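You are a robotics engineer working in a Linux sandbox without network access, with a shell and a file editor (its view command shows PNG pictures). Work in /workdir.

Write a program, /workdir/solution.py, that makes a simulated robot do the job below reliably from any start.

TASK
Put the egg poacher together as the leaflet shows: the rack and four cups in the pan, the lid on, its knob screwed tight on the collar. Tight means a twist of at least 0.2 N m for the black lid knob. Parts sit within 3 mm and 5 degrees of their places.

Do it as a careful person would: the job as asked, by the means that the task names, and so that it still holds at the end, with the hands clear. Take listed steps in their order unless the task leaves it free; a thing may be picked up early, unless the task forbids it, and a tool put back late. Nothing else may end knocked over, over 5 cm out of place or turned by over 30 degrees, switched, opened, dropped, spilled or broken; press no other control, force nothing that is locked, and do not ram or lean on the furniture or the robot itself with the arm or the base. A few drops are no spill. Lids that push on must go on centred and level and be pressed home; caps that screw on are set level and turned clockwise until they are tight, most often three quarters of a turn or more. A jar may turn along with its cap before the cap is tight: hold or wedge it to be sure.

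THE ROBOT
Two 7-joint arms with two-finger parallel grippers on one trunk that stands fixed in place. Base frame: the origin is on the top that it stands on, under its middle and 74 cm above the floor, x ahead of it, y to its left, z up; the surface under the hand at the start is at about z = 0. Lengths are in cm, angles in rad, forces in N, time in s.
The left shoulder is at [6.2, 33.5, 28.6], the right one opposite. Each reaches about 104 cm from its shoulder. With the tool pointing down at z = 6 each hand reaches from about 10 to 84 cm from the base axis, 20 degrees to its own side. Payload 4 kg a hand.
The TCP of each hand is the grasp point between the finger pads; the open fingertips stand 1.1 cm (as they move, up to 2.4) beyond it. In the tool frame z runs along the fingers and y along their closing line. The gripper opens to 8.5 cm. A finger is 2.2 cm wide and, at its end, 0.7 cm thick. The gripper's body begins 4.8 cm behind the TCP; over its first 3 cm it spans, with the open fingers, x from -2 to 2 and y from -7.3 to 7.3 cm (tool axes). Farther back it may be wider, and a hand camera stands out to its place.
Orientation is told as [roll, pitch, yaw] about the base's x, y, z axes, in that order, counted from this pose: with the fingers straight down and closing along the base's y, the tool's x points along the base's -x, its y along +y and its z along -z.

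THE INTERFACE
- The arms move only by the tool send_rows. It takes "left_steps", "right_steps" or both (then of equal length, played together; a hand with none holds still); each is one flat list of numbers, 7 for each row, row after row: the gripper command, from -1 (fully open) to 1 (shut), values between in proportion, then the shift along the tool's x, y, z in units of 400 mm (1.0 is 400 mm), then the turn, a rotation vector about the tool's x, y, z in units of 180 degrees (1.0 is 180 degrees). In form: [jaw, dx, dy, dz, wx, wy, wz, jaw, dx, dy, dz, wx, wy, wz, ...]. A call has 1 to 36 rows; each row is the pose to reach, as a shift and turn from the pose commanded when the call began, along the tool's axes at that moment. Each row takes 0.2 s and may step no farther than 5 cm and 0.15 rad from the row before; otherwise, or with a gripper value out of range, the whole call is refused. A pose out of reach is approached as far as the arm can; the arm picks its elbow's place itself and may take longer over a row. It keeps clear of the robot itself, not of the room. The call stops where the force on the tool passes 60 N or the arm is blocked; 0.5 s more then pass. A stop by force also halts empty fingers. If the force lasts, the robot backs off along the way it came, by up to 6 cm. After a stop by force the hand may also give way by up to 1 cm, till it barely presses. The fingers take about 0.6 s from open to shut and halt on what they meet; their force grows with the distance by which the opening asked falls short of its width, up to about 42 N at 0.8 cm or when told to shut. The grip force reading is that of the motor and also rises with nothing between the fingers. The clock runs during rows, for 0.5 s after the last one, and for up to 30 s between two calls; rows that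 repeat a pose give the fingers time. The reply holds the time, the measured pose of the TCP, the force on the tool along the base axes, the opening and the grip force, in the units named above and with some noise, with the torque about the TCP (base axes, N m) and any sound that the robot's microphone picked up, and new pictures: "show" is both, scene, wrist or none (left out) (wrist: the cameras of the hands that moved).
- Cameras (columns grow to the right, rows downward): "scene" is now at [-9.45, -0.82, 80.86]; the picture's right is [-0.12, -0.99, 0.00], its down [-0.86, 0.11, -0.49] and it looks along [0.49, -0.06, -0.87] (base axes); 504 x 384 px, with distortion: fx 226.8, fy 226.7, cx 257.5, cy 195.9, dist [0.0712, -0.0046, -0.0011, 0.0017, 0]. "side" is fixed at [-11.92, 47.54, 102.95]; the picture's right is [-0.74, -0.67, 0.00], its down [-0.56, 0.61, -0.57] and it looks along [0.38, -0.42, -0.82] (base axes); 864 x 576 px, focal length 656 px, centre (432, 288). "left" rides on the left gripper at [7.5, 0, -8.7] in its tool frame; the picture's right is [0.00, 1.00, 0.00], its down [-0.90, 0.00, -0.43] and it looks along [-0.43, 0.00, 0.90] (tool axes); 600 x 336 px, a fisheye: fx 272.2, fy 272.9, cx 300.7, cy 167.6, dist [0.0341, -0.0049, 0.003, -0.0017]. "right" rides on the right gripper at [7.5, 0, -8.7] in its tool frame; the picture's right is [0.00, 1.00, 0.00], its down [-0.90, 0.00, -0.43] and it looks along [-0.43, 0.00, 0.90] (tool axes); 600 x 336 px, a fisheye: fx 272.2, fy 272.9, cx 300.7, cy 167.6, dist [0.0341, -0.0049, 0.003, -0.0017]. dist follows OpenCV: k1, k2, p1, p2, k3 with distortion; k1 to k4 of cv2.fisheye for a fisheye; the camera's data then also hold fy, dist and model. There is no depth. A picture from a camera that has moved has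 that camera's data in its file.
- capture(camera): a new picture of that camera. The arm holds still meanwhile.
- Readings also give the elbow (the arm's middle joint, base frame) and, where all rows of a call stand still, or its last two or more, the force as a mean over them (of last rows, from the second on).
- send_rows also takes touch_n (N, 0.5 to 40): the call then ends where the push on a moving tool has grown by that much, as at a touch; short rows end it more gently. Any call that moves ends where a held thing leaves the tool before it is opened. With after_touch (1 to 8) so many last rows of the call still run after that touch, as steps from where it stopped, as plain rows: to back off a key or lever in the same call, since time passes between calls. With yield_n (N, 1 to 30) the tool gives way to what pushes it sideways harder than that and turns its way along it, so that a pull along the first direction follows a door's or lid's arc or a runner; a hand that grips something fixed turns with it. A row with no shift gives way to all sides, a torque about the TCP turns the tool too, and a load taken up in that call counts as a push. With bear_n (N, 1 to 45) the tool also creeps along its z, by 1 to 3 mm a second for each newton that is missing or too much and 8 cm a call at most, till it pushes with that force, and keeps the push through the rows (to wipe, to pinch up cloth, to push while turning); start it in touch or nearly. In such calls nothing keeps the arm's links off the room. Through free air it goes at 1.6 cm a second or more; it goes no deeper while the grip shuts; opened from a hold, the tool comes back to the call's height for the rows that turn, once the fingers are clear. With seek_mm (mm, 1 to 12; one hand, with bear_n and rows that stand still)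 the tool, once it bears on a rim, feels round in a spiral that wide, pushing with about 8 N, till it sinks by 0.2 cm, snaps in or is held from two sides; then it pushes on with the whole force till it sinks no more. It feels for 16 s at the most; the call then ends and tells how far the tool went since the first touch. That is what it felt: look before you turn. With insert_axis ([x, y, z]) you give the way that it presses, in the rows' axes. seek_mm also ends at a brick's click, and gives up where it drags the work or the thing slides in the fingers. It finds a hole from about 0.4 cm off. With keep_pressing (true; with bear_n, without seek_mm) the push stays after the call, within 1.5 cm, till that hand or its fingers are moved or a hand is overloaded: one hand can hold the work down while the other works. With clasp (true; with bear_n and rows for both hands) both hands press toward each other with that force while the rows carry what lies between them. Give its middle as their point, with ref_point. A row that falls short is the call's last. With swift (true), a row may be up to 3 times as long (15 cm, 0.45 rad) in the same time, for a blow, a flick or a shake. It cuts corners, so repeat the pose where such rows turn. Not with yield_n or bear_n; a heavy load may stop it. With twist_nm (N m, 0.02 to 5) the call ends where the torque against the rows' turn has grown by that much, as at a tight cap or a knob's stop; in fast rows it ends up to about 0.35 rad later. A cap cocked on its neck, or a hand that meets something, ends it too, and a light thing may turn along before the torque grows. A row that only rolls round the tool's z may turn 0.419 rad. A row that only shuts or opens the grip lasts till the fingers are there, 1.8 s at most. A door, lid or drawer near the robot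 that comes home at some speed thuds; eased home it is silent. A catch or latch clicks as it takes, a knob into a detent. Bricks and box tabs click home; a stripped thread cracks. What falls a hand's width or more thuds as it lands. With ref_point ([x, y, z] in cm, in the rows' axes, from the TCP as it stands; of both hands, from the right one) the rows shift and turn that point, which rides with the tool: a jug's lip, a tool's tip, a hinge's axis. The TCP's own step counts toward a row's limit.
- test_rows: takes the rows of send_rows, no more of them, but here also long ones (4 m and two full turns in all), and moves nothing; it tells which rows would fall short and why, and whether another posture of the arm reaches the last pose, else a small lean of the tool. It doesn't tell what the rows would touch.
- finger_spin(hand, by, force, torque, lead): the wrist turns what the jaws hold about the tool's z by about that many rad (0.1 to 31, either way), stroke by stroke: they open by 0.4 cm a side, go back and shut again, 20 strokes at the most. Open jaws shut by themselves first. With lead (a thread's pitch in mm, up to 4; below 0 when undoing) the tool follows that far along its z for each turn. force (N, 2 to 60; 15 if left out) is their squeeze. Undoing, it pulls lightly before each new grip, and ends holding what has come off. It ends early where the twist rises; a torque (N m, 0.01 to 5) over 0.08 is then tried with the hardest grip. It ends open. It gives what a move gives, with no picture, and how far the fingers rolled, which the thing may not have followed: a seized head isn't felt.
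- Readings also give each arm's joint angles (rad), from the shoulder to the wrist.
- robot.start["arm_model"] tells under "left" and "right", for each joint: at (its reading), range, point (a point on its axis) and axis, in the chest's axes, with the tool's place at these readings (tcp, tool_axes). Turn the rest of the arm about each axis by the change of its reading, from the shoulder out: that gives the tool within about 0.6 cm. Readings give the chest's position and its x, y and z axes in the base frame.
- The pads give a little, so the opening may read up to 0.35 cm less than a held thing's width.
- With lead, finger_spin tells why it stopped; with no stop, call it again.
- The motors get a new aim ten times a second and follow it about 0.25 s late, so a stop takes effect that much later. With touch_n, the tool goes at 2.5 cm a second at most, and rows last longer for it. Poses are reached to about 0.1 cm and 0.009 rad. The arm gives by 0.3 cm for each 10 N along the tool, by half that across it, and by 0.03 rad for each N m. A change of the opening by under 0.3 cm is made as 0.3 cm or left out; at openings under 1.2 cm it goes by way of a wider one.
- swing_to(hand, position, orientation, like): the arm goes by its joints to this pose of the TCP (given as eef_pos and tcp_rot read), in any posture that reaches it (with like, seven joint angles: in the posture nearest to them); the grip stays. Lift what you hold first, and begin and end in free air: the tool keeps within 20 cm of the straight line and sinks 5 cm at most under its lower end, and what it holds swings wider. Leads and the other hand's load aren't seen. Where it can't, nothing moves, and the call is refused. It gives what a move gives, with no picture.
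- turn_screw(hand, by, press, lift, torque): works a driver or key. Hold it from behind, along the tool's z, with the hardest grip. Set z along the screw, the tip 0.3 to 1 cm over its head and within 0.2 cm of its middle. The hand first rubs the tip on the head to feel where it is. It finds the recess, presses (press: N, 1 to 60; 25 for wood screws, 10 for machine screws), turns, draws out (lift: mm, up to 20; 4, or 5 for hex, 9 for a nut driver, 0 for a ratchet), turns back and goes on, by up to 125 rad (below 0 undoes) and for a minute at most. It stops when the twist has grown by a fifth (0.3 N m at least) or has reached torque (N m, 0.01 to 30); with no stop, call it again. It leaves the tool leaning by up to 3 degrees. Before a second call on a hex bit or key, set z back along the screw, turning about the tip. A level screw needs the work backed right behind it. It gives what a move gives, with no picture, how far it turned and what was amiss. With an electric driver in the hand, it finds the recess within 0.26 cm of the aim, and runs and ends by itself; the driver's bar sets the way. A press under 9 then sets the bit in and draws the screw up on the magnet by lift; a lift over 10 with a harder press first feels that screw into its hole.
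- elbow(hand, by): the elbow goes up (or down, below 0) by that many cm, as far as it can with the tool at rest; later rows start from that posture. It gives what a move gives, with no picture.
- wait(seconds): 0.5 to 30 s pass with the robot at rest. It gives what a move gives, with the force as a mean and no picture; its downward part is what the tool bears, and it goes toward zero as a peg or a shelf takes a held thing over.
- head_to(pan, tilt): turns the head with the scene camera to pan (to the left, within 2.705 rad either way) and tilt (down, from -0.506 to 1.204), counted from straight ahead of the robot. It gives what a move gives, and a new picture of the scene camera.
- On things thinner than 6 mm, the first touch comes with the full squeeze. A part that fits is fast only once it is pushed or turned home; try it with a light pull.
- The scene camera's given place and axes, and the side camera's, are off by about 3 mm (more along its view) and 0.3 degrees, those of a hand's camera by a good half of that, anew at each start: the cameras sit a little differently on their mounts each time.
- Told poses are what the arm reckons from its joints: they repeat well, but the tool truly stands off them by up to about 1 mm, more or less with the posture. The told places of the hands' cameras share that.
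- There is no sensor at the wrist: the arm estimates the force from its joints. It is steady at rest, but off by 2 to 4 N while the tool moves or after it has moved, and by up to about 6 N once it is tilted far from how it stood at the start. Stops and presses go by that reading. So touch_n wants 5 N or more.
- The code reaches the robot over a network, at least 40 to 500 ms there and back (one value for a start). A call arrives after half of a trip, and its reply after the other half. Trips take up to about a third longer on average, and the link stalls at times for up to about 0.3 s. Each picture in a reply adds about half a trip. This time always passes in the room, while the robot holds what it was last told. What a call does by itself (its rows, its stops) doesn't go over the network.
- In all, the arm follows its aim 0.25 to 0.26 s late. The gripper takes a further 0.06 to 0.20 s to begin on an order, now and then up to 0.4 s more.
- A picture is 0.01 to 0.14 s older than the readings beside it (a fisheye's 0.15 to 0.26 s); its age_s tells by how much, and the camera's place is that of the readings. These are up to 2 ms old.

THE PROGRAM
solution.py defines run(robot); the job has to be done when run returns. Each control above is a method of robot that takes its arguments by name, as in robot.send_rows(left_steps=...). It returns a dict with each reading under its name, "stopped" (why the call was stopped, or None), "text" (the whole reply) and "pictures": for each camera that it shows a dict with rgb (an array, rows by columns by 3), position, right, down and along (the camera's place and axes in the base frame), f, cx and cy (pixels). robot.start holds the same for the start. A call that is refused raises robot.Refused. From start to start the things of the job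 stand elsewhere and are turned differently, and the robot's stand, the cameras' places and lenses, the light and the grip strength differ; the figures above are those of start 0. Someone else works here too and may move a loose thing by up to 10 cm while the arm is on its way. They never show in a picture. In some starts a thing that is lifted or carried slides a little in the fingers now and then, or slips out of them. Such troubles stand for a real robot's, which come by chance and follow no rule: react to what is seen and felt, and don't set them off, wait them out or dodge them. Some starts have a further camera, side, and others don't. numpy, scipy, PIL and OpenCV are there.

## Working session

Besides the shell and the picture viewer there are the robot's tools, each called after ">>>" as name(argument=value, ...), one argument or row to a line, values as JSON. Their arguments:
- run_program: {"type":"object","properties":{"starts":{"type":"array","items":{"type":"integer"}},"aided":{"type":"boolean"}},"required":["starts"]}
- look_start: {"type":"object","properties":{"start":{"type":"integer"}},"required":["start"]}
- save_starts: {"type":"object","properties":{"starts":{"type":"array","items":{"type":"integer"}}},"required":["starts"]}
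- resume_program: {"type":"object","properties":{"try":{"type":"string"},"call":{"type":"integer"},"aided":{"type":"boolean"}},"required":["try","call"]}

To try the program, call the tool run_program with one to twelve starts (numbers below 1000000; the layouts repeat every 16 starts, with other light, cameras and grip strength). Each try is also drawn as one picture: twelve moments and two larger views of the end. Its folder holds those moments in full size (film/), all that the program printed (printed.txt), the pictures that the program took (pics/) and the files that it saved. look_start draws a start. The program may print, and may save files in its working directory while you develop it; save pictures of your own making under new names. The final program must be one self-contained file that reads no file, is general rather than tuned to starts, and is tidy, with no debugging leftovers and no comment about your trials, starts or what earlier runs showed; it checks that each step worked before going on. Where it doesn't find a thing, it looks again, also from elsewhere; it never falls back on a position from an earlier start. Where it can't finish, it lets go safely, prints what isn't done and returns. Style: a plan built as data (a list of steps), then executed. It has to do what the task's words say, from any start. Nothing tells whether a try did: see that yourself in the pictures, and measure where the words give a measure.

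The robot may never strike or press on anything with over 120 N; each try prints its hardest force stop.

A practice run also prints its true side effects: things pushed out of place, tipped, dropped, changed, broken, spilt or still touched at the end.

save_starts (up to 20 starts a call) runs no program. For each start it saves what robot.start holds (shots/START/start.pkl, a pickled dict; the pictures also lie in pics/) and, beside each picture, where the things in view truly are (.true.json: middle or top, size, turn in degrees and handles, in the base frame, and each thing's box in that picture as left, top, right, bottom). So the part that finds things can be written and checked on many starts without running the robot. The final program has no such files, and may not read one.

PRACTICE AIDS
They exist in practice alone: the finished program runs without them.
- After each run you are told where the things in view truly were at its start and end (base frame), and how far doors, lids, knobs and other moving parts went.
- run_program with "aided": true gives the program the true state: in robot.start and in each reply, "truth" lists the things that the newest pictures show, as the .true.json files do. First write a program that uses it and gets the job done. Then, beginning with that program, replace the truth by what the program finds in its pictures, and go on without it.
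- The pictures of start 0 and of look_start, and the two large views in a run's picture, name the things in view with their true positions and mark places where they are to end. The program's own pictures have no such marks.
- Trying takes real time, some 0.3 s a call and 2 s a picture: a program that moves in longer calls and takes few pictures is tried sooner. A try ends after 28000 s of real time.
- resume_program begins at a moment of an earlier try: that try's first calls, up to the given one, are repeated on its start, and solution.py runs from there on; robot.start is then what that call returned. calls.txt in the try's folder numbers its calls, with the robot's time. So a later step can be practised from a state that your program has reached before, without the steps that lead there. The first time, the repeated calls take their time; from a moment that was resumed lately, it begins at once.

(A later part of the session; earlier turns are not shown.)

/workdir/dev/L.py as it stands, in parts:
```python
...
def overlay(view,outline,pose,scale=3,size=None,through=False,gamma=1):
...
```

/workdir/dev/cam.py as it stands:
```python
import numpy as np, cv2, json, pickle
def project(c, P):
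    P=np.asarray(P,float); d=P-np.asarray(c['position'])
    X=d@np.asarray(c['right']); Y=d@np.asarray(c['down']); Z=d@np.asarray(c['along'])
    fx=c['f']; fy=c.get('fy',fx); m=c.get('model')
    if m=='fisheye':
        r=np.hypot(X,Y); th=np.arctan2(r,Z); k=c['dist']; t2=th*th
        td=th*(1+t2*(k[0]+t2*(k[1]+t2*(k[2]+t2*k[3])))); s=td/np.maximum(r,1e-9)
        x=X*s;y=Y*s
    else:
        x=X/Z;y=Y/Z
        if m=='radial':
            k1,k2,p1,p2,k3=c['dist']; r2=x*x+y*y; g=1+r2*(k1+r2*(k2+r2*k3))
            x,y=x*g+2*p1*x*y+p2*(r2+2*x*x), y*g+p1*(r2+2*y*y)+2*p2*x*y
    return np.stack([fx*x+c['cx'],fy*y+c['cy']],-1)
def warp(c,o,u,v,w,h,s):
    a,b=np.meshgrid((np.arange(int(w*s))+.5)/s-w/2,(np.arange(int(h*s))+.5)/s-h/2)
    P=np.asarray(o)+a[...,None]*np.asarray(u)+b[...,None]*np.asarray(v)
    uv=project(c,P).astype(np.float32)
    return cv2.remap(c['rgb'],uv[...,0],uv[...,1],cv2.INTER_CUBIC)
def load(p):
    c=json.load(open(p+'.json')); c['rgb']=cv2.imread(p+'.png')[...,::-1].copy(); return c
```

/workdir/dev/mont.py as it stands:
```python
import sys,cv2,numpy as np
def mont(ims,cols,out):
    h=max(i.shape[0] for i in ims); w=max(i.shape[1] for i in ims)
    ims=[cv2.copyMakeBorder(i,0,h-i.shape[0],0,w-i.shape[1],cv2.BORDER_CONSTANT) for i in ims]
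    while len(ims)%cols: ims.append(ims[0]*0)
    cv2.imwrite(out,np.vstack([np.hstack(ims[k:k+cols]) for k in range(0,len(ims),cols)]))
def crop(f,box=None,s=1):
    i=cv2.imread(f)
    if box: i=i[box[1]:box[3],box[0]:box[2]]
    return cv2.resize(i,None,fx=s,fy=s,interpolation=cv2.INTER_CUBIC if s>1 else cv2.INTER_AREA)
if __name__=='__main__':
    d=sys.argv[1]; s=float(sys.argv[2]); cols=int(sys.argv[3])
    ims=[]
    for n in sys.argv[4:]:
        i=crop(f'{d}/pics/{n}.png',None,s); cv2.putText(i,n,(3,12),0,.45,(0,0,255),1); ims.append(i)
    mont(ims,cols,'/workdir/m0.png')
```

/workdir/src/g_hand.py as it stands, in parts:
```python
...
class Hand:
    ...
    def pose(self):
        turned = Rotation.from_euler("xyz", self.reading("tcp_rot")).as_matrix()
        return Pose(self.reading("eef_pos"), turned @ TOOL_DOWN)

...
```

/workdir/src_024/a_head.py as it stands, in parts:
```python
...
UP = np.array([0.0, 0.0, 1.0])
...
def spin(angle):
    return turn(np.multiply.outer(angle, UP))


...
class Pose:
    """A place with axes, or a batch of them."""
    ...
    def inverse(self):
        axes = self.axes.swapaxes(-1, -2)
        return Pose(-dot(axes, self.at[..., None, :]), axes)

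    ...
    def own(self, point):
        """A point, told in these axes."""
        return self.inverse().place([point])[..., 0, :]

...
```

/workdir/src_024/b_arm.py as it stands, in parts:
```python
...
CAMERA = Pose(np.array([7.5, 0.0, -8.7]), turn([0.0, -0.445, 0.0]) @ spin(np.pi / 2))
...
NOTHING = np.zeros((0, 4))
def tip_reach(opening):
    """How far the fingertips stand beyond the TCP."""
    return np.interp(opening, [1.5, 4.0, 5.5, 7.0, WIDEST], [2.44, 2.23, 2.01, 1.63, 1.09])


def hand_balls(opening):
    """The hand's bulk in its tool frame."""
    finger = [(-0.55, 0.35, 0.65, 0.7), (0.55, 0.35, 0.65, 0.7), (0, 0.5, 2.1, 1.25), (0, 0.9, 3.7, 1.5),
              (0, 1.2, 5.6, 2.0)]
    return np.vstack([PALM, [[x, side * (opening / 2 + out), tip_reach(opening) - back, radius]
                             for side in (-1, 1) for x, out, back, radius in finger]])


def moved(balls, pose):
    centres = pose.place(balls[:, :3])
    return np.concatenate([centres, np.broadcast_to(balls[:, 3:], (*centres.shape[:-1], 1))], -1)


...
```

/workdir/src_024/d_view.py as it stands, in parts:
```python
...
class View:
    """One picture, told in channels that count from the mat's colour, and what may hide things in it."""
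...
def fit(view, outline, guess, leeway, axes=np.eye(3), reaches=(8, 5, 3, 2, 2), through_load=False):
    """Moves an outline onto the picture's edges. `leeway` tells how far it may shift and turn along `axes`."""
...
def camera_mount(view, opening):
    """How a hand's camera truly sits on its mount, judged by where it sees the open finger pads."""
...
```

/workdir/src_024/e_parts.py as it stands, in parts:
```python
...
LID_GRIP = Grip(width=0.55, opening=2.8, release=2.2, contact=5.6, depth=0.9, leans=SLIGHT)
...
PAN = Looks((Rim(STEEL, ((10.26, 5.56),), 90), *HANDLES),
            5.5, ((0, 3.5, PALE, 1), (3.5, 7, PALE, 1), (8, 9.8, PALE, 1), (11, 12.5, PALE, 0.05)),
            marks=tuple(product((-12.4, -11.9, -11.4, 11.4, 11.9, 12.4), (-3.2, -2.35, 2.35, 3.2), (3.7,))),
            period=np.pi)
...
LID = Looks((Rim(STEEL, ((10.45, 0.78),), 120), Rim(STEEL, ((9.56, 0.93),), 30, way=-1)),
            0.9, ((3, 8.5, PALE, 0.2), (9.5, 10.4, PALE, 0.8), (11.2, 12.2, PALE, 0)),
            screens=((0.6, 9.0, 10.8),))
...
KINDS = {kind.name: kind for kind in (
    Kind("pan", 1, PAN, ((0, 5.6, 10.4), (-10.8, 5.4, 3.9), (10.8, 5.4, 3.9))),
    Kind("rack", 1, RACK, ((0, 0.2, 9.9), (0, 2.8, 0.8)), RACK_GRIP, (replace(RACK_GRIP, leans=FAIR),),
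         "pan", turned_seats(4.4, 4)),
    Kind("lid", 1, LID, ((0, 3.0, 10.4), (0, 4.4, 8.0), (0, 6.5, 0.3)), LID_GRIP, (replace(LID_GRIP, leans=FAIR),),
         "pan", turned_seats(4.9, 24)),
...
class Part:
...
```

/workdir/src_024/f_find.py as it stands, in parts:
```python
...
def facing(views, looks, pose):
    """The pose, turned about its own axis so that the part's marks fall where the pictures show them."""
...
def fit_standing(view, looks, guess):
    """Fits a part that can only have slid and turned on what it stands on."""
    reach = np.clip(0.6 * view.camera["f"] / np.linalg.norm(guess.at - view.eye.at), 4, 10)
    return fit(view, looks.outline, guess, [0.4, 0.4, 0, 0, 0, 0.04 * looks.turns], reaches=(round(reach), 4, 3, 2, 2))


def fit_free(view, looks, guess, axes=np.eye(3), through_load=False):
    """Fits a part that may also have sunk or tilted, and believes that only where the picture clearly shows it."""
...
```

View /workdir/m0.png

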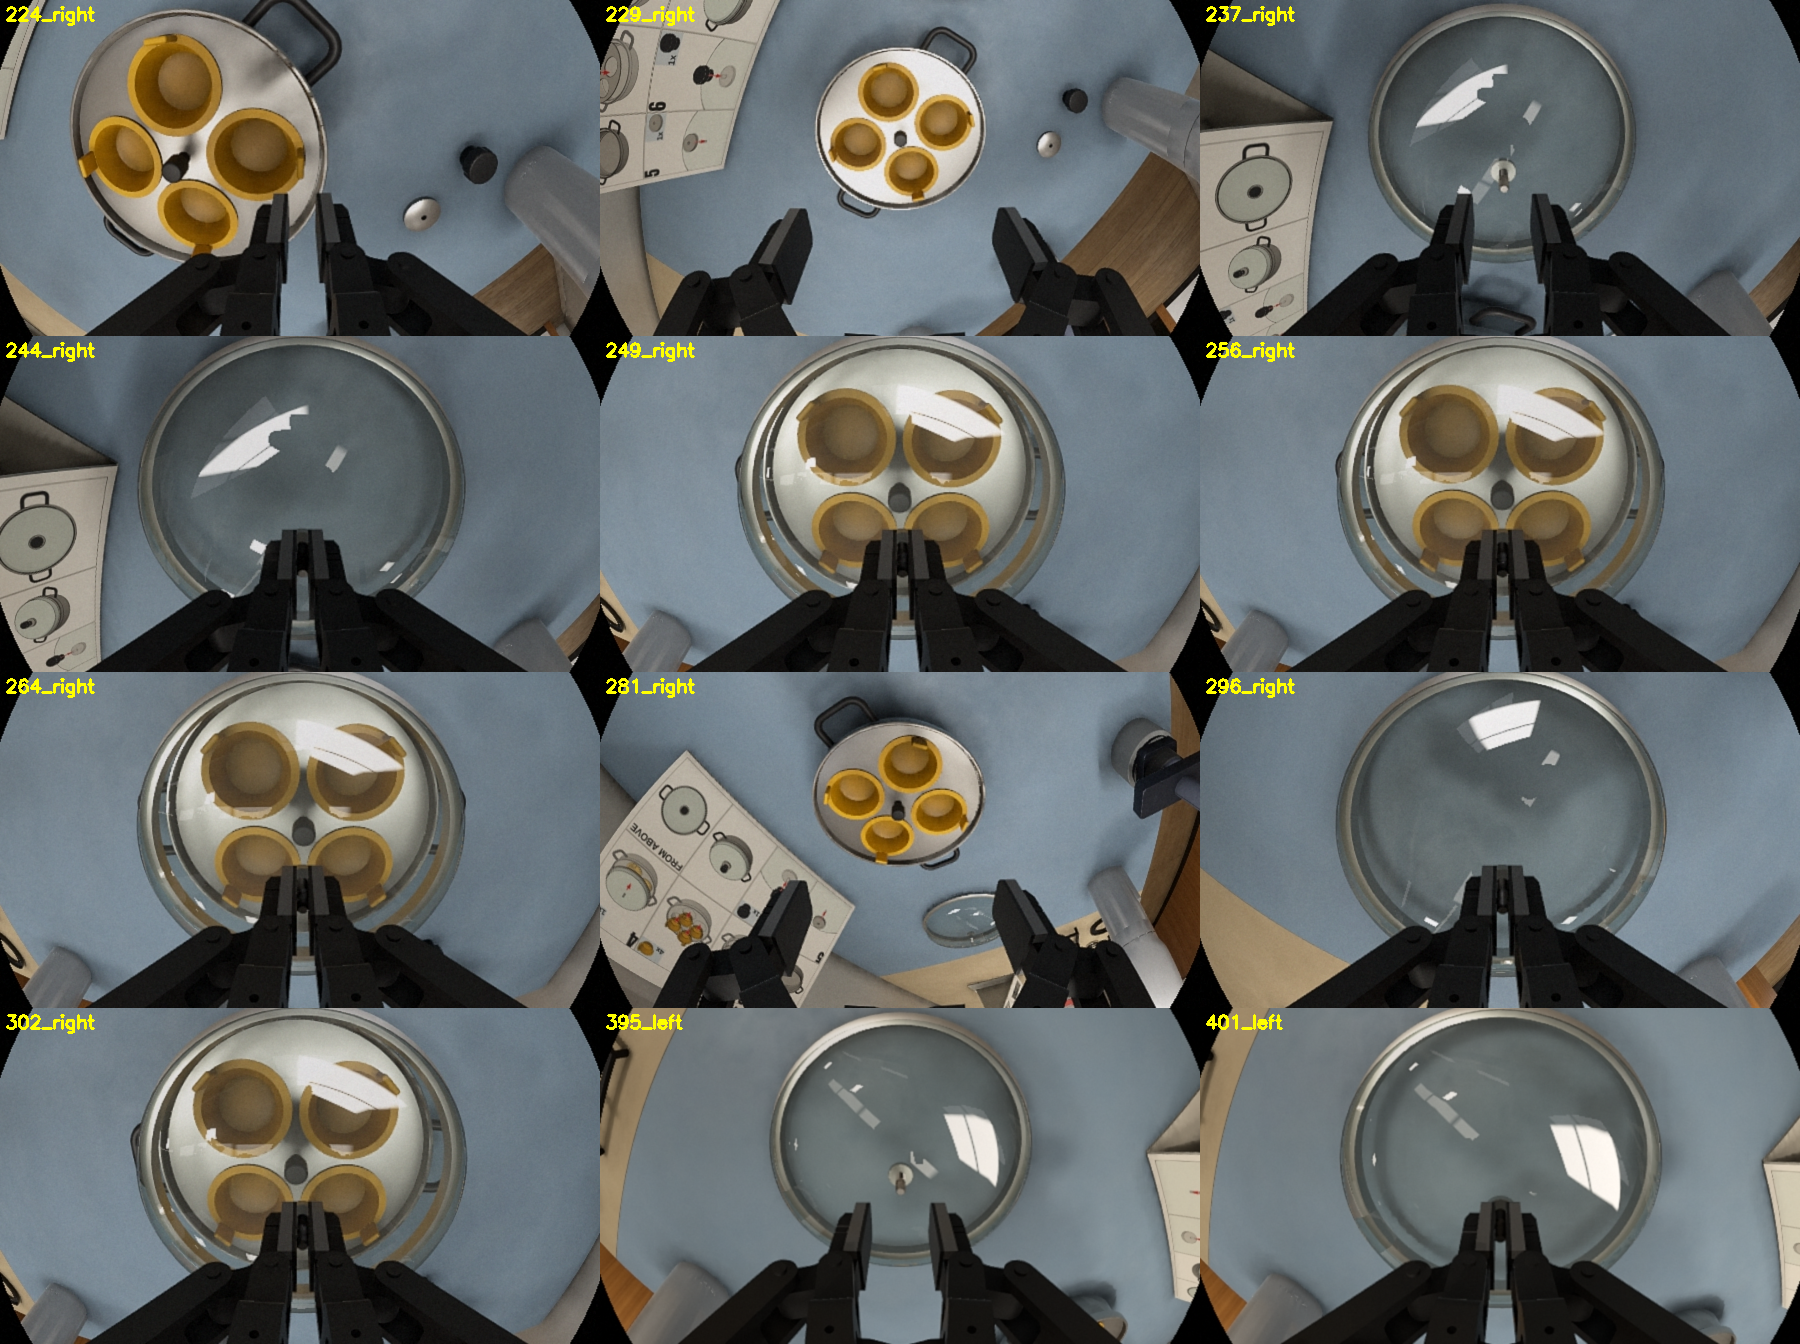

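```bash
cd /workdir/dev; export OMP_NUM_THREADS=1 OPENBLAS_NUM_THREADS=1; cat ../src/h_crew.py | sed -n 1,177p; cat > t73.py <<'EOF'
from L import *
d='/workdir/runs/027_start186/pics/'
def pic(n):
    p=json.load(open(d+n+'.json')); p['rgb']=cv2.imread(d+n+'.png')[...,::-1]; return p
for n in sorted(f[len(d):-4] for f in glob.glob(d+'*_right.png')+glob.glob(d+'*_left.png')):
    p=pic(n); tool=View(p,NOTHING).eye@CAMERA.inverse()
    m=camera_mount(View(p,NOTHING),8.52)
    print(n,tool.at,'yaw %.2f lean %.2f'%(tool.yaw,np.pi-tool.tilt),'mount',m.pose.at,'%.2f'%m.support)
EOF
python3 t73.py | awk '$NF>0.6 || $1>"220"'
```

```text
# ---------------------------------------------------------------- getting about and looking

CERTAIN, LIKELY, POSSIBLE = 0.8, 0.45, 0.22


@dataclass
class Way:
    """A posture of one arm, straight above the tool's goal of that index."""
    cost: float
    hand: Hand
    index: int
    posture: np.ndarray
    load: Load = None


class Crew:
    """The two arms and their cameras."""

    def __init__(self, robot):
        self.rig = Rig(robot)
        self.hands = [Hand(self.rig, side) for side in SIDES]
        self.layout = None

    def other(self, hand):
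        return self.hands[hand is self.hands[0]]

    def space(self, hand, carried, without=(), partner=None):
        """The room for one arm, with the other arm in the postures given, else parked."""
        robot = self.other(hand).bulk(PARKED[None] if partner is None else partner)
        return Space(hand.arm, carried, self.layout.room, np.vstack([MAST, robot]), self.layout.posts(without))

    def ways(self, hand, space, goals, rise, costs):
        index, postures, cost = space.postures(goals, rise)
        cost += costs[index] + 0.35 * np.abs(postures - hand.posture).max(1)
        return [Way(c, hand, i, q) for c, i, q in sorted(zip(cost, index, postures), key=lambda way: way[0])]

    def switch_cost(self, hand):
        return 0.3 * np.abs(self.other(hand).posture - PARKED).max()

    def reach(self, hand, posture):
        """Swings an arm to a posture round whatever is in the way; False if no route is found."""
        space = self.space(hand, hand.balls(), partner=self.other(hand).posture[None])
        space.floor, space.posts = KINDS["lid"].top + 1.5, space.posts + [0, 0, 1.2, 0.5]
        upward = hand.arm.forward(np.array([hand.posture, posture]))[0].axes[:, 2]
        sway = 0.3 + 2 * np.arccos(min(dot(*upward), 1.0)) if hand.load else np.pi
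        route = Router(space, hand.posture, posture, sway).route()
        for pieces in (1, 3) if route else ():
            with suppress(Refusal):
                while route:
                    for stop in np.linspace(hand.posture, route[0], pieces + 1)[1:]:
                        if np.abs(stop - hand.posture).max() > 0.06:
                            hand.swing(stop)
                    route.pop(0)
                return True
        return False

    def rise(self, hand):
        """Lifts a hand straight up till it and its load are above everything on the mat."""
        short = self.layout.clear_height(hand.pose.at) - bottom(moved(hand.balls(), hand.pose))
        if short > 0.5:
            hand.line(hand.pose.shifted(short * UP))

    def park(self, hand):
        """Brings an arm to its rest, after the other one if that is in its way."""
        self.rise(hand)
        if not self.reach(hand, PARKED):
            self.rise(self.other(hand))
            if not (self.reach(self.other(hand), PARKED) and self.reach(hand, PARKED)):
                raise Setback(f"the {hand.side} arm has no way to its rest")

    def park_both(self):
        for hand in sorted(self.hands, key=lambda hand: -abs(hand.pose.at[1])):
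            self.park(hand)

    def go(self, ways, alone=True):
        """Takes the cheapest of these ways that an arm can get to."""
        for way in sorted(ways, key=lambda way: way.cost)[:8]:
            if alone:
                self.park(self.other(way.hand))
            self.rise(way.hand)
            if self.reach(way.hand, way.posture):
                return way
        raise Setback("no arm can get there")

    def robot_balls(self):
        return np.vstack([MAST, *(hand.bulk() for hand in self.hands)])

    def view(self, camera):
        """A picture taken at rest."""
        self.rig.rest()
        picture, hand = self.rig.picture(camera), dict(zip(SIDES, self.hands)).get(camera)
        if hand and hand.mount.support < 0.97 and hand.width > WIDEST - 0.2:
            hand.mount = best_of([hand.mount, camera_mount(View(picture, NOTHING), hand.width)])
        leaflet = self.layout.room.leaflet_balls() if self.layout else NOTHING
        view = View(picture, np.vstack([self.robot_balls(), leaflet]), hand and hand.mount.pose)
        view.held = hand and hand.load and hand.load.part
        return view

    def look_at(self, middle, radius, side=None):
        """Brings a hand's camera near a place: steeply above it, or slanting from the side given."""
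        yaw, lean = np.array(list(product(around(12), (0.0, -0.3, -0.6, 0.3)))).T
        axes = tool_axes(yaw, lean)
        eyes = middle - (19 + 1.3 * radius) * axes @ CAMERA.axes @ unit(np.array([0.0, -0.12, 1.0]))
        goals = Pose(eyes - axes @ CAMERA.at, axes)
        costs = 1.5 * np.abs(lean) if side is None else 2.5 * np.abs(lean + 0.3) + 2.5 * np.abs(wrap(yaw - side))
        costs += 0.5 * np.maximum(-goals.at[:, 0], 0)
        rim, ways = middle + min(radius, 4) * heading(around(8)), []
        for hand in self.hands:
            space = self.space(hand, hand_balls(WIDEST))
            space.floor = KINDS["lid"].top + 2.5
            hidden = [blocked(eye, rim, np.vstack([space.robot, hand.arm.base])).mean() for eye in eyes]
            ways += self.ways(hand, space, goals, 0.0, costs + 8 * np.array(hidden) + self.switch_cost(hand))
        hand = self.go(ways).hand
        if hand.width < WIDEST - 0.2 and not hand.load:
            hand.jaws(WIDEST)
        return self.view(hand.side)

    def inspect(self, part, attempt):
        """Takes a close look at a part to learn just where it lies; each attempt looks from another side."""
        view = self.look_at(part.middle, part.kind.radius, 2.4 * attempt if attempt else None)
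        self.layout.track(part, view, afresh=True)
        return view

    def overviews(self):
        """Views of the whole mat, and then ever more of them: one for each place that was hidden."""
        self.park_both()
        views, tried = [self.view(camera) for camera in self.rig.cameras], []
        while len(tried) < 7:
            yield views
            tried.append(self.layout.blind_spot(views, tried))
            if tried[-1] is None:
                return
            with suppress(Setback):
                views.append(self.look_at(tried[-1], 7.0))

    def search(self):
        """Looks for the parts that are lacking."""
        for views in self.overviews():
            self.layout.discover(views)
            if not self.layout.lacking():
                return

    def haunts(self, part):
        """Where a stray part may lie: where it was last, where the mat shows its like or a speck, on the poacher."""
        yield part.pose.at
        for views in self.overviews():
            for kind, gap in ((part.kind, -1.0), (SPECK, 2.5)):
                places = spot(views, kind, self.layout.cells(), self.layout.room)[0]
                yield from places[(self.layout.gap(places, [part]) > gap) & (self.layout.from_feet(places) > 1)][:2]
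            yield self.layout.landmark().pose.at

    def examine(self, part, place, attempt):
        """The best fit for a stray part about one place, which is looked at from three sides."""
        views = [self.look_at(place * [1, 1, 0] + 4 * UP, 7.0, side) for side in around(3) + attempt]
        if apart(place, self.layout.landmark().pose.at) < 2 * HUNT:
            with suppress(Setback):
                self.layout.track(self.layout.landmark(), views[0])
        return Quest(self.layout, part, views, attempt).near(place)

    def hunt(self, part, attempt):
        """Finds a stray part, however it lies, by examining one likely place after another."""
        best, tried = Fit(part.pose), []
        for count, place in enumerate(self.haunts(part)):
            if all(apart(place, other) > HUNT / 2 for other in tried):
                tried.append(place)
                with suppress(Setback):
                    best = best_of([best, self.examine(part, place, attempt)])
            if best.support > (max(CERTAIN - 0.12 * count, LIKELY) if attempt % 4 else CERTAIN):
                break
        if best.support < POSSIBLE:
            raise Setback(f"the {part.kind.name} is nowhere to be seen")
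        part.pose = best.pose
        in_the_open = self.layout.gap(part.middle, [part]) > part.kind.radius - 1
        if part.pose.tilt < 0.1 and part.pose.at[2] < 0.4 and in_the_open:
            part.pose, part.state = part.pose.level(0.0), LOOSE
000_left [45.95  1.51 35.94] yaw -3.14 lean 0.00 mount [ 0.02 -0.11 -0.07] 1.00
000_right [ 37.94 -26.15  33.39] yaw -3.14 lean 0.01 mount [-0.09 -0.05  0.17] 0.97
004_right [ 37.94 -26.15  33.39] yaw -3.14 lean 0.01 mount [-0.09 -0.05  0.16] 0.97
006_left [45.95  1.51 35.94] yaw -3.14 lean 0.00 mount [ 0.02 -0.11 -0.07] 1.00
016_right [ 30.42 -32.86  67.3 ] yaw 0.01 lean 0.64 mount [-0.09 -0.05  0.13] 0.64
018_left [30.33 32.85 67.39] yaw 0.00 lean 0.64 mount [ 0.01 -0.11 -0.08] 0.67
024_right [38.1  -9.09 27.61] yaw 0.52 lean 0.01 mount [-0.08 -0.02  0.25] 1.00
028_right [46.36 17.11 21.73] yaw 0.00 lean 0.01 mount [-0.09 -0.06  0.16] 0.90
042_left [39.96 11.3  20.71] yaw -2.09 lean 0.30 mount [ 0.01 -0.11 -0.08] 1.00
046_left [50.08 17.06 20.74] yaw -0.00 lean 0.30 mount [ 0.01 -0.11 -0.07] 1.00
050_left [40.04 22.93 20.75] yaw 2.09 lean 0.30 mount [ 0.01 -0.11 -0.07] 0.93
084_left [26.19 17.56 15.82] yaw 0.00 lean 0.30 mount [ 0.02 -0.11 -0.07] 0.90
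099_right [ 30.78 -35.39  15.74] yaw -0.52 lean 0.30 mount [-0.08 -0.05  0.2 ] 1.00
134_left [18.58  4.55 16.46] yaw -1.57 lean 0.00 mount [ 0.02 -0.11 -0.12] 1.00
165_left [18.14 13.7  15.8 ] yaw -1.04 lean 0.30 mount [ 0.01 -0.12 -0.11] 0.96
198_right [21.94 30.72 16.4 ] yaw 1.05 lean 0.01 mount [-0.08 -0.04  0.19] 1.00
224_right [ 29.71 -16.65  13.67] yaw -0.78 lean 0.01 mount [-0.31  0.22  0.35] 0.14
229_right [ 37.14 -13.05  27.59] yaw -1.04 lean 0.00 mount [-0.08 -0.06  0.06] 1.00
232_right [ 46.17 -39.44  23.03] yaw -1.04 lean 0.01 mount [-0.09 -0.05  0.12] 1.00
237_right [ 44.83 -37.11  11.32] yaw -1.04 lean 0.01 mount [-0.13  0.12  0.1 ] 0.19
244_right [ 44.73 -37.13   9.05] yaw -1.04 lean 0.01 mount [ 0.19 -0.01  0.06] 0.10
249_right [ 35.91 -10.62  15.02] yaw 0.01 lean 0.01 mount [ 0.02  0.12 -0.21] 0.12
256_right [ 35.62 -10.36  14.98] yaw 0.02 lean 0.01 mount [ 0.05  0.12 -0.12] 0.11
264_right [ 35.66 -10.32  15.04] yaw 0.01 lean 0.00 mount [ 0.14  0.16 -0.36] 0.18
281_right [ 30.77 -18.42  25.7 ] yaw -2.09 lean 0.30 mount [-0.09 -0.05  0.13] 1.00
285_right [34.47 18.93 21.13] yaw -2.09 lean 0.30 mount [-0.09 -0.05  0.11] 1.00
290_right [39.19 27.19 11.39] yaw -1.05 lean 0.00 mount [-0.01 -0.06 -0.27] 0.17
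296_right [39.21 27.07  9.11] yaw -1.05 lean 0.00 mount [ 0.01  0.   -0.06] 0.15
302_right [ 35.76 -10.78  14.85] yaw 0.01 lean 0.01 mount [-0.27 -0.09  0.11] 0.14
309_right [ 35.44 -10.24  14.86] yaw 0.02 lean 0.01 mount [ 0.17  0.16 -0.35] 0.17
316_right [ 35.73 -10.26  14.84] yaw 0.01 lean 0.00 mount [ 0.15  0.1  -0.39] 0.22
334_right [ 40.18 -18.32  25.71] yaw -1.05 lean 0.30 mount [-0.09 -0.04  0.11] 0.88
337_right [43.69 18.94 21.12] yaw -1.05 lean 0.30 mount [-0.09 -0.05  0.14] 0.97
342_right [39.04 27.06 11.32] yaw -0.77 lean 0.01 mount [-0.08 -0.05 -0.17] 0.21
348_right [39.05 26.88  9.08] yaw -0.78 lean 0.01 mount [0.23 0.23 0.05] 0.04
354_right [ 35.71 -10.65  14.78] yaw 0.01 lean 0.02 mount [ 0.04  0.01 -0.14] 0.11
361_right [ 35.44 -10.2   14.94] yaw 0.02 lean 0.01 mount [-0.03  0.15 -0.04] 0.12
368_right [ 35.55 -10.18  14.92] yaw 0.01 lean 0.01 mount [0.03 0.32 0.05] 0.12
385_right [ 43.56 -14.89  25.73] yaw -0.52 lean 0.30 mount [-0.09 -0.06  0.14] 1.00
389_left [47.04 22.41 21.22] yaw -0.52 lean 0.30 mount [ 0.02 -0.11 -0.12] 0.97
395_left [39.02 26.85 11.45] yaw 0.79 lean 0.01 mount [0.01 0.17 0.01] 0.11
401_left [39.01 26.81  9.11] yaw 0.78 lean 0.00 mount [0.08 0.45 0.12] 0.14
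406_left [ 35.49 -10.49  15.23] yaw 0.01 lean 0.01 mount [-0.08  0.38  0.08] 0.12
414_left [ 35.35 -10.44  17.77] yaw 0.00 lean 0.00 mount [0.05 0.04 0.02] 0.04
419_left [ 13.63 -19.72  12.45] yaw 0.01 lean 0.00 mount [ 0.01 -0.11 -0.11] 1.00
424_left [ 14.29 -19.69   5.45] yaw -0.52 lean 0.00 mount [0.01 0.55 0.07] 0.14
430_left [ 14.26 -19.77   4.33] yaw -0.52 lean 0.00 mount [-0.37  0.11  0.09] 0.01
435_left [ 35.37 -10.51  14.59] yaw -0.26 lean 0.01 mount [-0.12  0.19  0.17] 0.18
444_left [ 35.48 -10.58  17.46] yaw -0.26 lean 0.00 mount [ 0.    0.14 -0.15] 0.10
448_left [ 18.58 -27.25  13.49] yaw 0.00 lean 0.30 mount [ 0.01 -0.11 -0.07] 1.00
453_left [ 17.41 -28.17   7.37] yaw -0.52 lean 0.30 mount [ 0.02  0.11 -0.04] 0.06
459_left [ 16.54 -27.69   5.04] yaw -0.52 lean 0.30 mount [-0.01 -0.03 -0.02] 0.03
464_left [ 35.68 -10.75  15.33] yaw -0.52 lean 0.30 mount [ 0.01 -0.04 -0.02] 0.03
473_left [ 35.7  -10.75  19.61] yaw -0.52 lean 0.31 mount [ 0.15  0.02 -0.24] 0.01
484_left [ 35.39 -10.68  19.21] yaw -1.05 lean 0.01 mount [ 0.01  0.08 -0.18] 0.07
```

```bash
cd /workdir/dev; export OMP_NUM_THREADS=1 OPENBLAS_NUM_THREADS=1; cat > t74.py <<'EOF'
from L import *
d='/workdir/runs/027_start186/pics/'
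def pic(n):
    p=json.load(open(d+n+'.json')); p['rgb']=cv2.imread(d+n+'.png')[...,::-1]; return p
M={'right':camera_mount(View(pic('024_right'),NOTHING),8.52).pose,'left':camera_mount(View(pic('006_left'),NOTHING),8.52).pose}
print({k:v.at for k,v in M.items()})
def vw(n,w,mount=None):
    p=pic(n); tool=View(p,NOTHING).eye@CAMERA.inverse()
    return View(p,moved(hand_balls(w),tool),mount or M[n[4:]]),tool
if __name__=='__main__':
  for mname,mr in (('024',M['right']),('004',Pose(np.array([-.09,-.05,.13])))):
    M['right']=mr; print('mount',mname)
    pan=Pose(np.array([35.5,-10.5,0.]),spin(1.57))
    for n in ('229_right','281_right','334_right','385_right'):
        v,tool=vw(n,8.5); f=fit_standing(v,PAN,facing([v],PAN,pan)); print(n,'pan',f.pose.at,'%.2f sup %.2f doubt %.3f'%(f.pose.yaw,f.support,f.doubt))
    pan=f.pose
    for n in ('244_right','249_right','256_right','264_right','296_right','302_right','309_right','316_right','348_right','354_right','361_right','368_right','401_left','406_left'):
        v,tool=vw(n,.55); g=LID_GRIP; at=tool.at+tool.axes[:,2]*tip_reach(.55)-(g.contact-g.depth)*UP
        f=fit_free(v,LID,Pose(at),tool.axes,through_load=True); v.held=Part(KINDS['lid'],f.pose)
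        fr=fit(v,LID.outline,f.pose,[0.3, 0.3, 0.5, 0.03, 0.1, 0],tool.axes,(5,3,2,2),True)
        s=f'{n} lid {f.pose.at} own {tool.own(f.pose.at)} up {f.pose.axes[:,2]*10} sup {f.support:.2f} cl {f.closeness:.2f}| free own {tool.own(fr.pose.at)} up {fr.pose.axes[:,2]*10} {fr.support:.2f} {fr.closeness:.2f}'
        if tool.at[2]>12:
            p=fit_standing(v,PAN,pan); s+=f'| pan {p.pose.at[:2]} sup {p.support:.2f} doubt {p.doubt:.3f}'
        print(s)
    v,tool=vw('414_left',2.2); f=fit_free(v,LID,Pose(np.array([35.4,-10.5,4.9]))); print('final lid',f.pose.at,f.support)
EOF
python3 t74.py
```

```text
{'right': array([-0.08, -0.02,  0.25]), 'left': array([ 0.02, -0.11, -0.07])}
mount 024
229_right pan [ 35.59 -10.52   0.  ] 1.58 sup 0.84 doubt 0.024
281_right pan [ 35.64 -10.59   0.  ] 1.58 sup 0.94 doubt 0.030
334_right pan [ 35.53 -10.52   0.  ] 1.57 sup 0.88 doubt 0.025
385_right pan [ 35.49 -10.5    0.  ] 1.57 sup 0.86 doubt 0.025
244_right lid [ 44.65 -36.92   2.13] own [-0.26 -0.02  6.92] up [-0.1   0.02 10.  ] sup 0.92 cl 0.71| free own [-0.26 -0.02  6.92] up [-0.11  0.03 10.  ] 0.91 0.71
249_right lid [ 35.62 -10.61   8.09] own [-0.26 -0.02  6.93] up [ 0.01 -0.01 10.  ] sup 0.83 cl 0.65| free own [-0.27 -0.02  6.93] up [-0. -0. 10.] 0.83 0.65| pan [ 35.42 -10.32] sup 0.69 doubt 0.043
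256_right lid [ 35.36 -10.39   8.03] own [-0.27 -0.04  6.94] up [-0.04  0.03 10.  ] sup 0.81 cl 0.63| free own [-0.27 -0.04  6.94] up [-0.06  0.03 10.  ] 0.81 0.63| pan [ 35.4  -10.31] sup 0.77 doubt 0.033
264_right lid [ 35.44 -10.31   8.11] own [-0.24 -0.03  6.93] up [-0.07 -0.05 10.  ] sup 0.82 cl 0.64| free own [-0.25 -0.03  6.93] up [-0.08 -0.05 10.  ] 0.82 0.64| pan [ 35.42 -10.3 ] sup 0.72 doubt 0.037
296_right lid [39.14 27.23  2.31] own [-0.18 -0.02  6.81] up [-0.06 -0.07 10.  ] sup 0.90 cl 0.70| free own [-0.19 -0.02  6.8 ] up [-0.06 -0.07 10.  ] 0.89 0.69
302_right lid [ 35.65 -10.84   7.67] own [-0.12 -0.03  7.18] up [ 0.07 -0.36  9.99] sup 0.72 cl 0.52| free own [-0.12 -0.02  7.18] up [ 0.06 -0.38  9.99] 0.72 0.52| pan [ 35.34 -10.36] sup 0.73 doubt 0.049
309_right lid [ 35.21 -10.32   7.72] own [-0.24  0.    7.14] up [ 0.15 -0.42  9.99] sup 0.71 cl 0.48| free own [-0.22  0.01  7.17] up [ 0.24 -0.46  9.99] 0.68 0.48| pan [ 35.35 -10.34] sup 0.71 doubt 0.043
316_right lid [ 35.43 -10.06   7.7 ] own [-0.31 -0.27  7.14] up [ 0.  0. 10.] sup 0.60 cl 0.37| free own [-0.2  -0.21  7.27] up [ 0.26 -0.19  9.99] 0.69 0.50| pan [ 35.31 -10.32] sup 0.73 doubt 0.044
348_right lid [38.94 27.01  2.29] own [-0.18 -0.03  6.79] up [-0.06 -0.01 10.  ] sup 0.89 cl 0.73| free own [-0.18 -0.03  6.78] up [-0.07 -0.   10.  ] 0.89 0.73
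354_right lid [ 35.54 -10.79   7.71] own [-0.14  0.07  7.06] up [-0.24 -0.46  9.99] sup 0.74 cl 0.49| free own [-0.14  0.08  7.05] up [-0.19 -0.47  9.99] 0.68 0.48| pan [ 35.32 -10.32] sup 0.70 doubt 0.050
361_right lid [35.13 -9.98  7.8 ] own [-0.28 -0.28  7.14] up [ 0.  0. 10.] sup 0.60 cl 0.37| free own [-0.14 -0.23  7.28] up [ 0.36 -0.19  9.99] 0.69 0.51| pan [ 35.28 -10.33] sup 0.73 doubt 0.047
368_right lid [ 35.4  -10.29   7.84] own [-0.14  0.03  7.08] up [-0.08 -0.39  9.99] sup 0.72 cl 0.49| free own [-0.14  0.05  7.08] up [-0.1  -0.44  9.99] 0.71 0.48| pan [ 35.33 -10.27] sup 0.68 doubt 0.041
401_left lid [39.05 26.84  1.97] own [0.01 0.04 7.14] up [ 0.  0. 10.] sup 0.86 cl 0.51| free own [-0.02  0.03  7.03] up [-0.02 -0.05 10.  ] 0.90 0.72
406_left lid [ 35.56 -10.46   8.09] own [0.01 0.02 7.14] up [ 0.  0. 10.] sup 0.82 cl 0.53| free own [-0.03  0.01  7.04] up [-0.15 -0.03 10.  ] 0.77 0.64| pan [ 35.4  -10.49] sup 0.98 doubt 0.029
final lid [ 35.44 -10.58   4.9 ] 0.8709677419354839
mount 004
229_right pan [ 35.62 -10.59   0.  ] 1.58 sup 0.69 doubt 0.026
281_right pan [ 35.63 -10.67   0.  ] 1.58 sup 0.83 doubt 0.032
334_right pan [ 35.56 -10.6    0.  ] 1.57 sup 0.82 doubt 0.026
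385_right pan [ 35.53 -10.56   0.  ] 1.57 sup 0.77 doubt 0.027
244_right lid [ 44.69 -36.98   2.22] own [-0.19 -0.03  6.83] up [-0.1   0.02 10.  ] sup 0.92 cl 0.71| free own [-0.19 -0.03  6.83] up [-0.11  0.03 10.  ] 0.92 0.71
249_right lid [ 35.75 -10.67   7.89] own [-0.14  0.03  7.13] up [-0.15 -0.49  9.99] sup 0.75 cl 0.52| free own [-0.14  0.05  7.14] up [-0.18 -0.54  9.98] 0.76 0.51| pan [ 35.5  -10.59] sup 0.47 doubt 0.048
256_right lid [ 35.44 -10.38   8.13] own [-0.19 -0.05  6.85] up [-0.04  0.03 10.  ] sup 0.80 cl 0.62| free own [-0.2  -0.05  6.85] up [-0.06  0.03 10.  ] 0.80 0.62| pan [ 35.43 -10.24] sup 0.58 doubt 0.037
264_right lid [ 35.56 -10.36   7.89] own [-0.12  0.02  7.15] up [-0.34 -0.55  9.98] sup 0.72 cl 0.48| free own [-0.13  0.04  7.15] up [-0.35 -0.61  9.98] 0.74 0.51| pan [ 35.34 -10.28] sup 0.61 doubt 0.066
296_right lid [39.18 27.17  2.4 ] own [-0.11 -0.03  6.71] up [-0.06 -0.07 10.  ] sup 0.90 cl 0.69| free own [-0.11 -0.03  6.71] up [-0.07 -0.07 10.  ] 0.89 0.70
302_right lid [ 35.62 -10.58   7.7 ] own [-0.15 -0.29  7.14] up [ 0.  0. 10.] sup 0.66 cl 0.39| free own [-0.09 -0.19  7.16] up [ 0.14 -0.21 10.  ] 0.69 0.50| pan [ 35.29 -10.32] sup 0.69 doubt 0.065
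309_right lid [ 35.29 -10.31   7.8 ] own [-0.16 -0.01  7.06] up [ 0.19 -0.42  9.99] sup 0.71 cl 0.49| free own [-0.15  0.    7.08] up [ 0.22 -0.46  9.99] 0.70 0.48| pan [ 35.31 -10.32] sup 0.64 doubt 0.062
316_right lid [ 35.56 -10.06   7.7 ] own [-0.19 -0.27  7.14] up [ 0.  0. 10.] sup 0.59 cl 0.38| free own [-0.13 -0.21  7.17] up [ 0.25 -0.2   9.99] 0.68 0.50| pan [ 35.31 -10.27] sup 0.62 doubt 0.080
348_right lid [39.   26.96  2.39] own [-0.1  -0.03  6.69] up [-0.07 -0.01 10.  ] sup 0.89 cl 0.73| free own [-0.1  -0.03  6.69] up [-0.07 -0.01 10.  ] 0.89 0.73
354_right lid [ 35.72 -10.73   7.64] own [0.04 0.01 7.14] up [ 0.  0. 10.] sup 0.52 cl 0.27| free own [-0.03 -0.    7.17] up [-0.43 -0.11  9.99] 0.61 0.37| pan [ 35.26 -10.31] sup 0.62 doubt 0.057
361_right lid [35.22 -9.93  7.8 ] own [-0.18 -0.33  7.14] up [ 0.  0. 10.] sup 0.63 cl 0.39| free own [-0.07 -0.24  7.19] up [ 0.36 -0.19  9.99] 0.68 0.51| pan [ 35.34 -10.24] sup 0.58 doubt 0.077
368_right lid [35.37 -9.98  7.78] own [-0.16 -0.29  7.14] up [ 0.  0. 10.] sup 0.60 cl 0.39| free own [-0.06 -0.22  7.2 ] up [ 0.34 -0.2   9.99] 0.71 0.51| pan [ 35.36 -10.2 ] sup 0.57 doubt 0.066
401_left lid [39.05 26.84  1.97] own [0.01 0.04 7.14] up [ 0.  0. 10.] sup 0.86 cl 0.51| free own [-0.02  0.03  7.03] up [-0.02 -0.05 10.  ] 0.90 0.72
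406_left lid [ 35.56 -10.46   8.09] own [0.01 0.02 7.14] up [ 0.  0. 10.] sup 0.82 cl 0.53| free own [-0.03  0.01  7.04] up [-0.15 -0.03 10.  ] 0.77 0.64| pan [ 35.4  -10.49] sup 0.98 doubt 0.029
final lid [ 35.44 -10.58   4.9 ] 0.8709677419354839
```

```bash
cd /workdir/dev; export OMP_NUM_THREADS=1 OPENBLAS_NUM_THREADS=1; cat > t75.py <<'EOF'
from t74 import *
pan=Pose(np.array([35.55,-10.53,0.]),spin(1.57)); ims=[]
for n in ('249_right','406_left'):
    v,tool=vw(n,.55); g=LID_GRIP; at=tool.at+tool.axes[:,2]*tip_reach(.55)-(g.contact-g.depth-.2)*UP
    f=fit_free(v,LID,Pose(at),tool.axes,through_load=True); v.held=Part(KINDS['lid'],f.pose)
    p=fit_standing(v,PAN,pan); print(p.pose.at,p.support,p.closeness,p.shown)
    ims.append(overlay(v,PAN.outline,p.pose,size=900))
    for R in ((3,2,2),(2,2)):
        q=fit(v,PAN.outline,pan,[.4,.4,0,0,0,.04],reaches=R); print(R,q.pose.at,q.support,q.closeness)
mont(ims,2,'/workdir/m0.png')
EOF
python3 t75.py
```

```text
{'right': array([-0.08, -0.02,  0.25]), 'left': array([ 0.02, -0.11, -0.07])}
[ 35.42 -10.32   0.  ] 0.6909090909090909 0.5405984995994431 0.35714285714285715
(3, 2, 2) [ 35.43 -10.47   0.  ] 0.75 0.4650718423121309
(2, 2) [ 35.46 -10.53   0.  ] 0.5882352941176471 0.4675649439591897
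[ 35.4  -10.49   0.  ] 0.9803921568627451 0.8269705898531164 0.33116883116883117
(3, 2, 2) [ 35.4  -10.49   0.  ] 0.9803921568627451 0.8270224782405999
(2, 2) [ 35.4  -10.49   0.  ] 0.9803921568627451 0.8380495437726758
```

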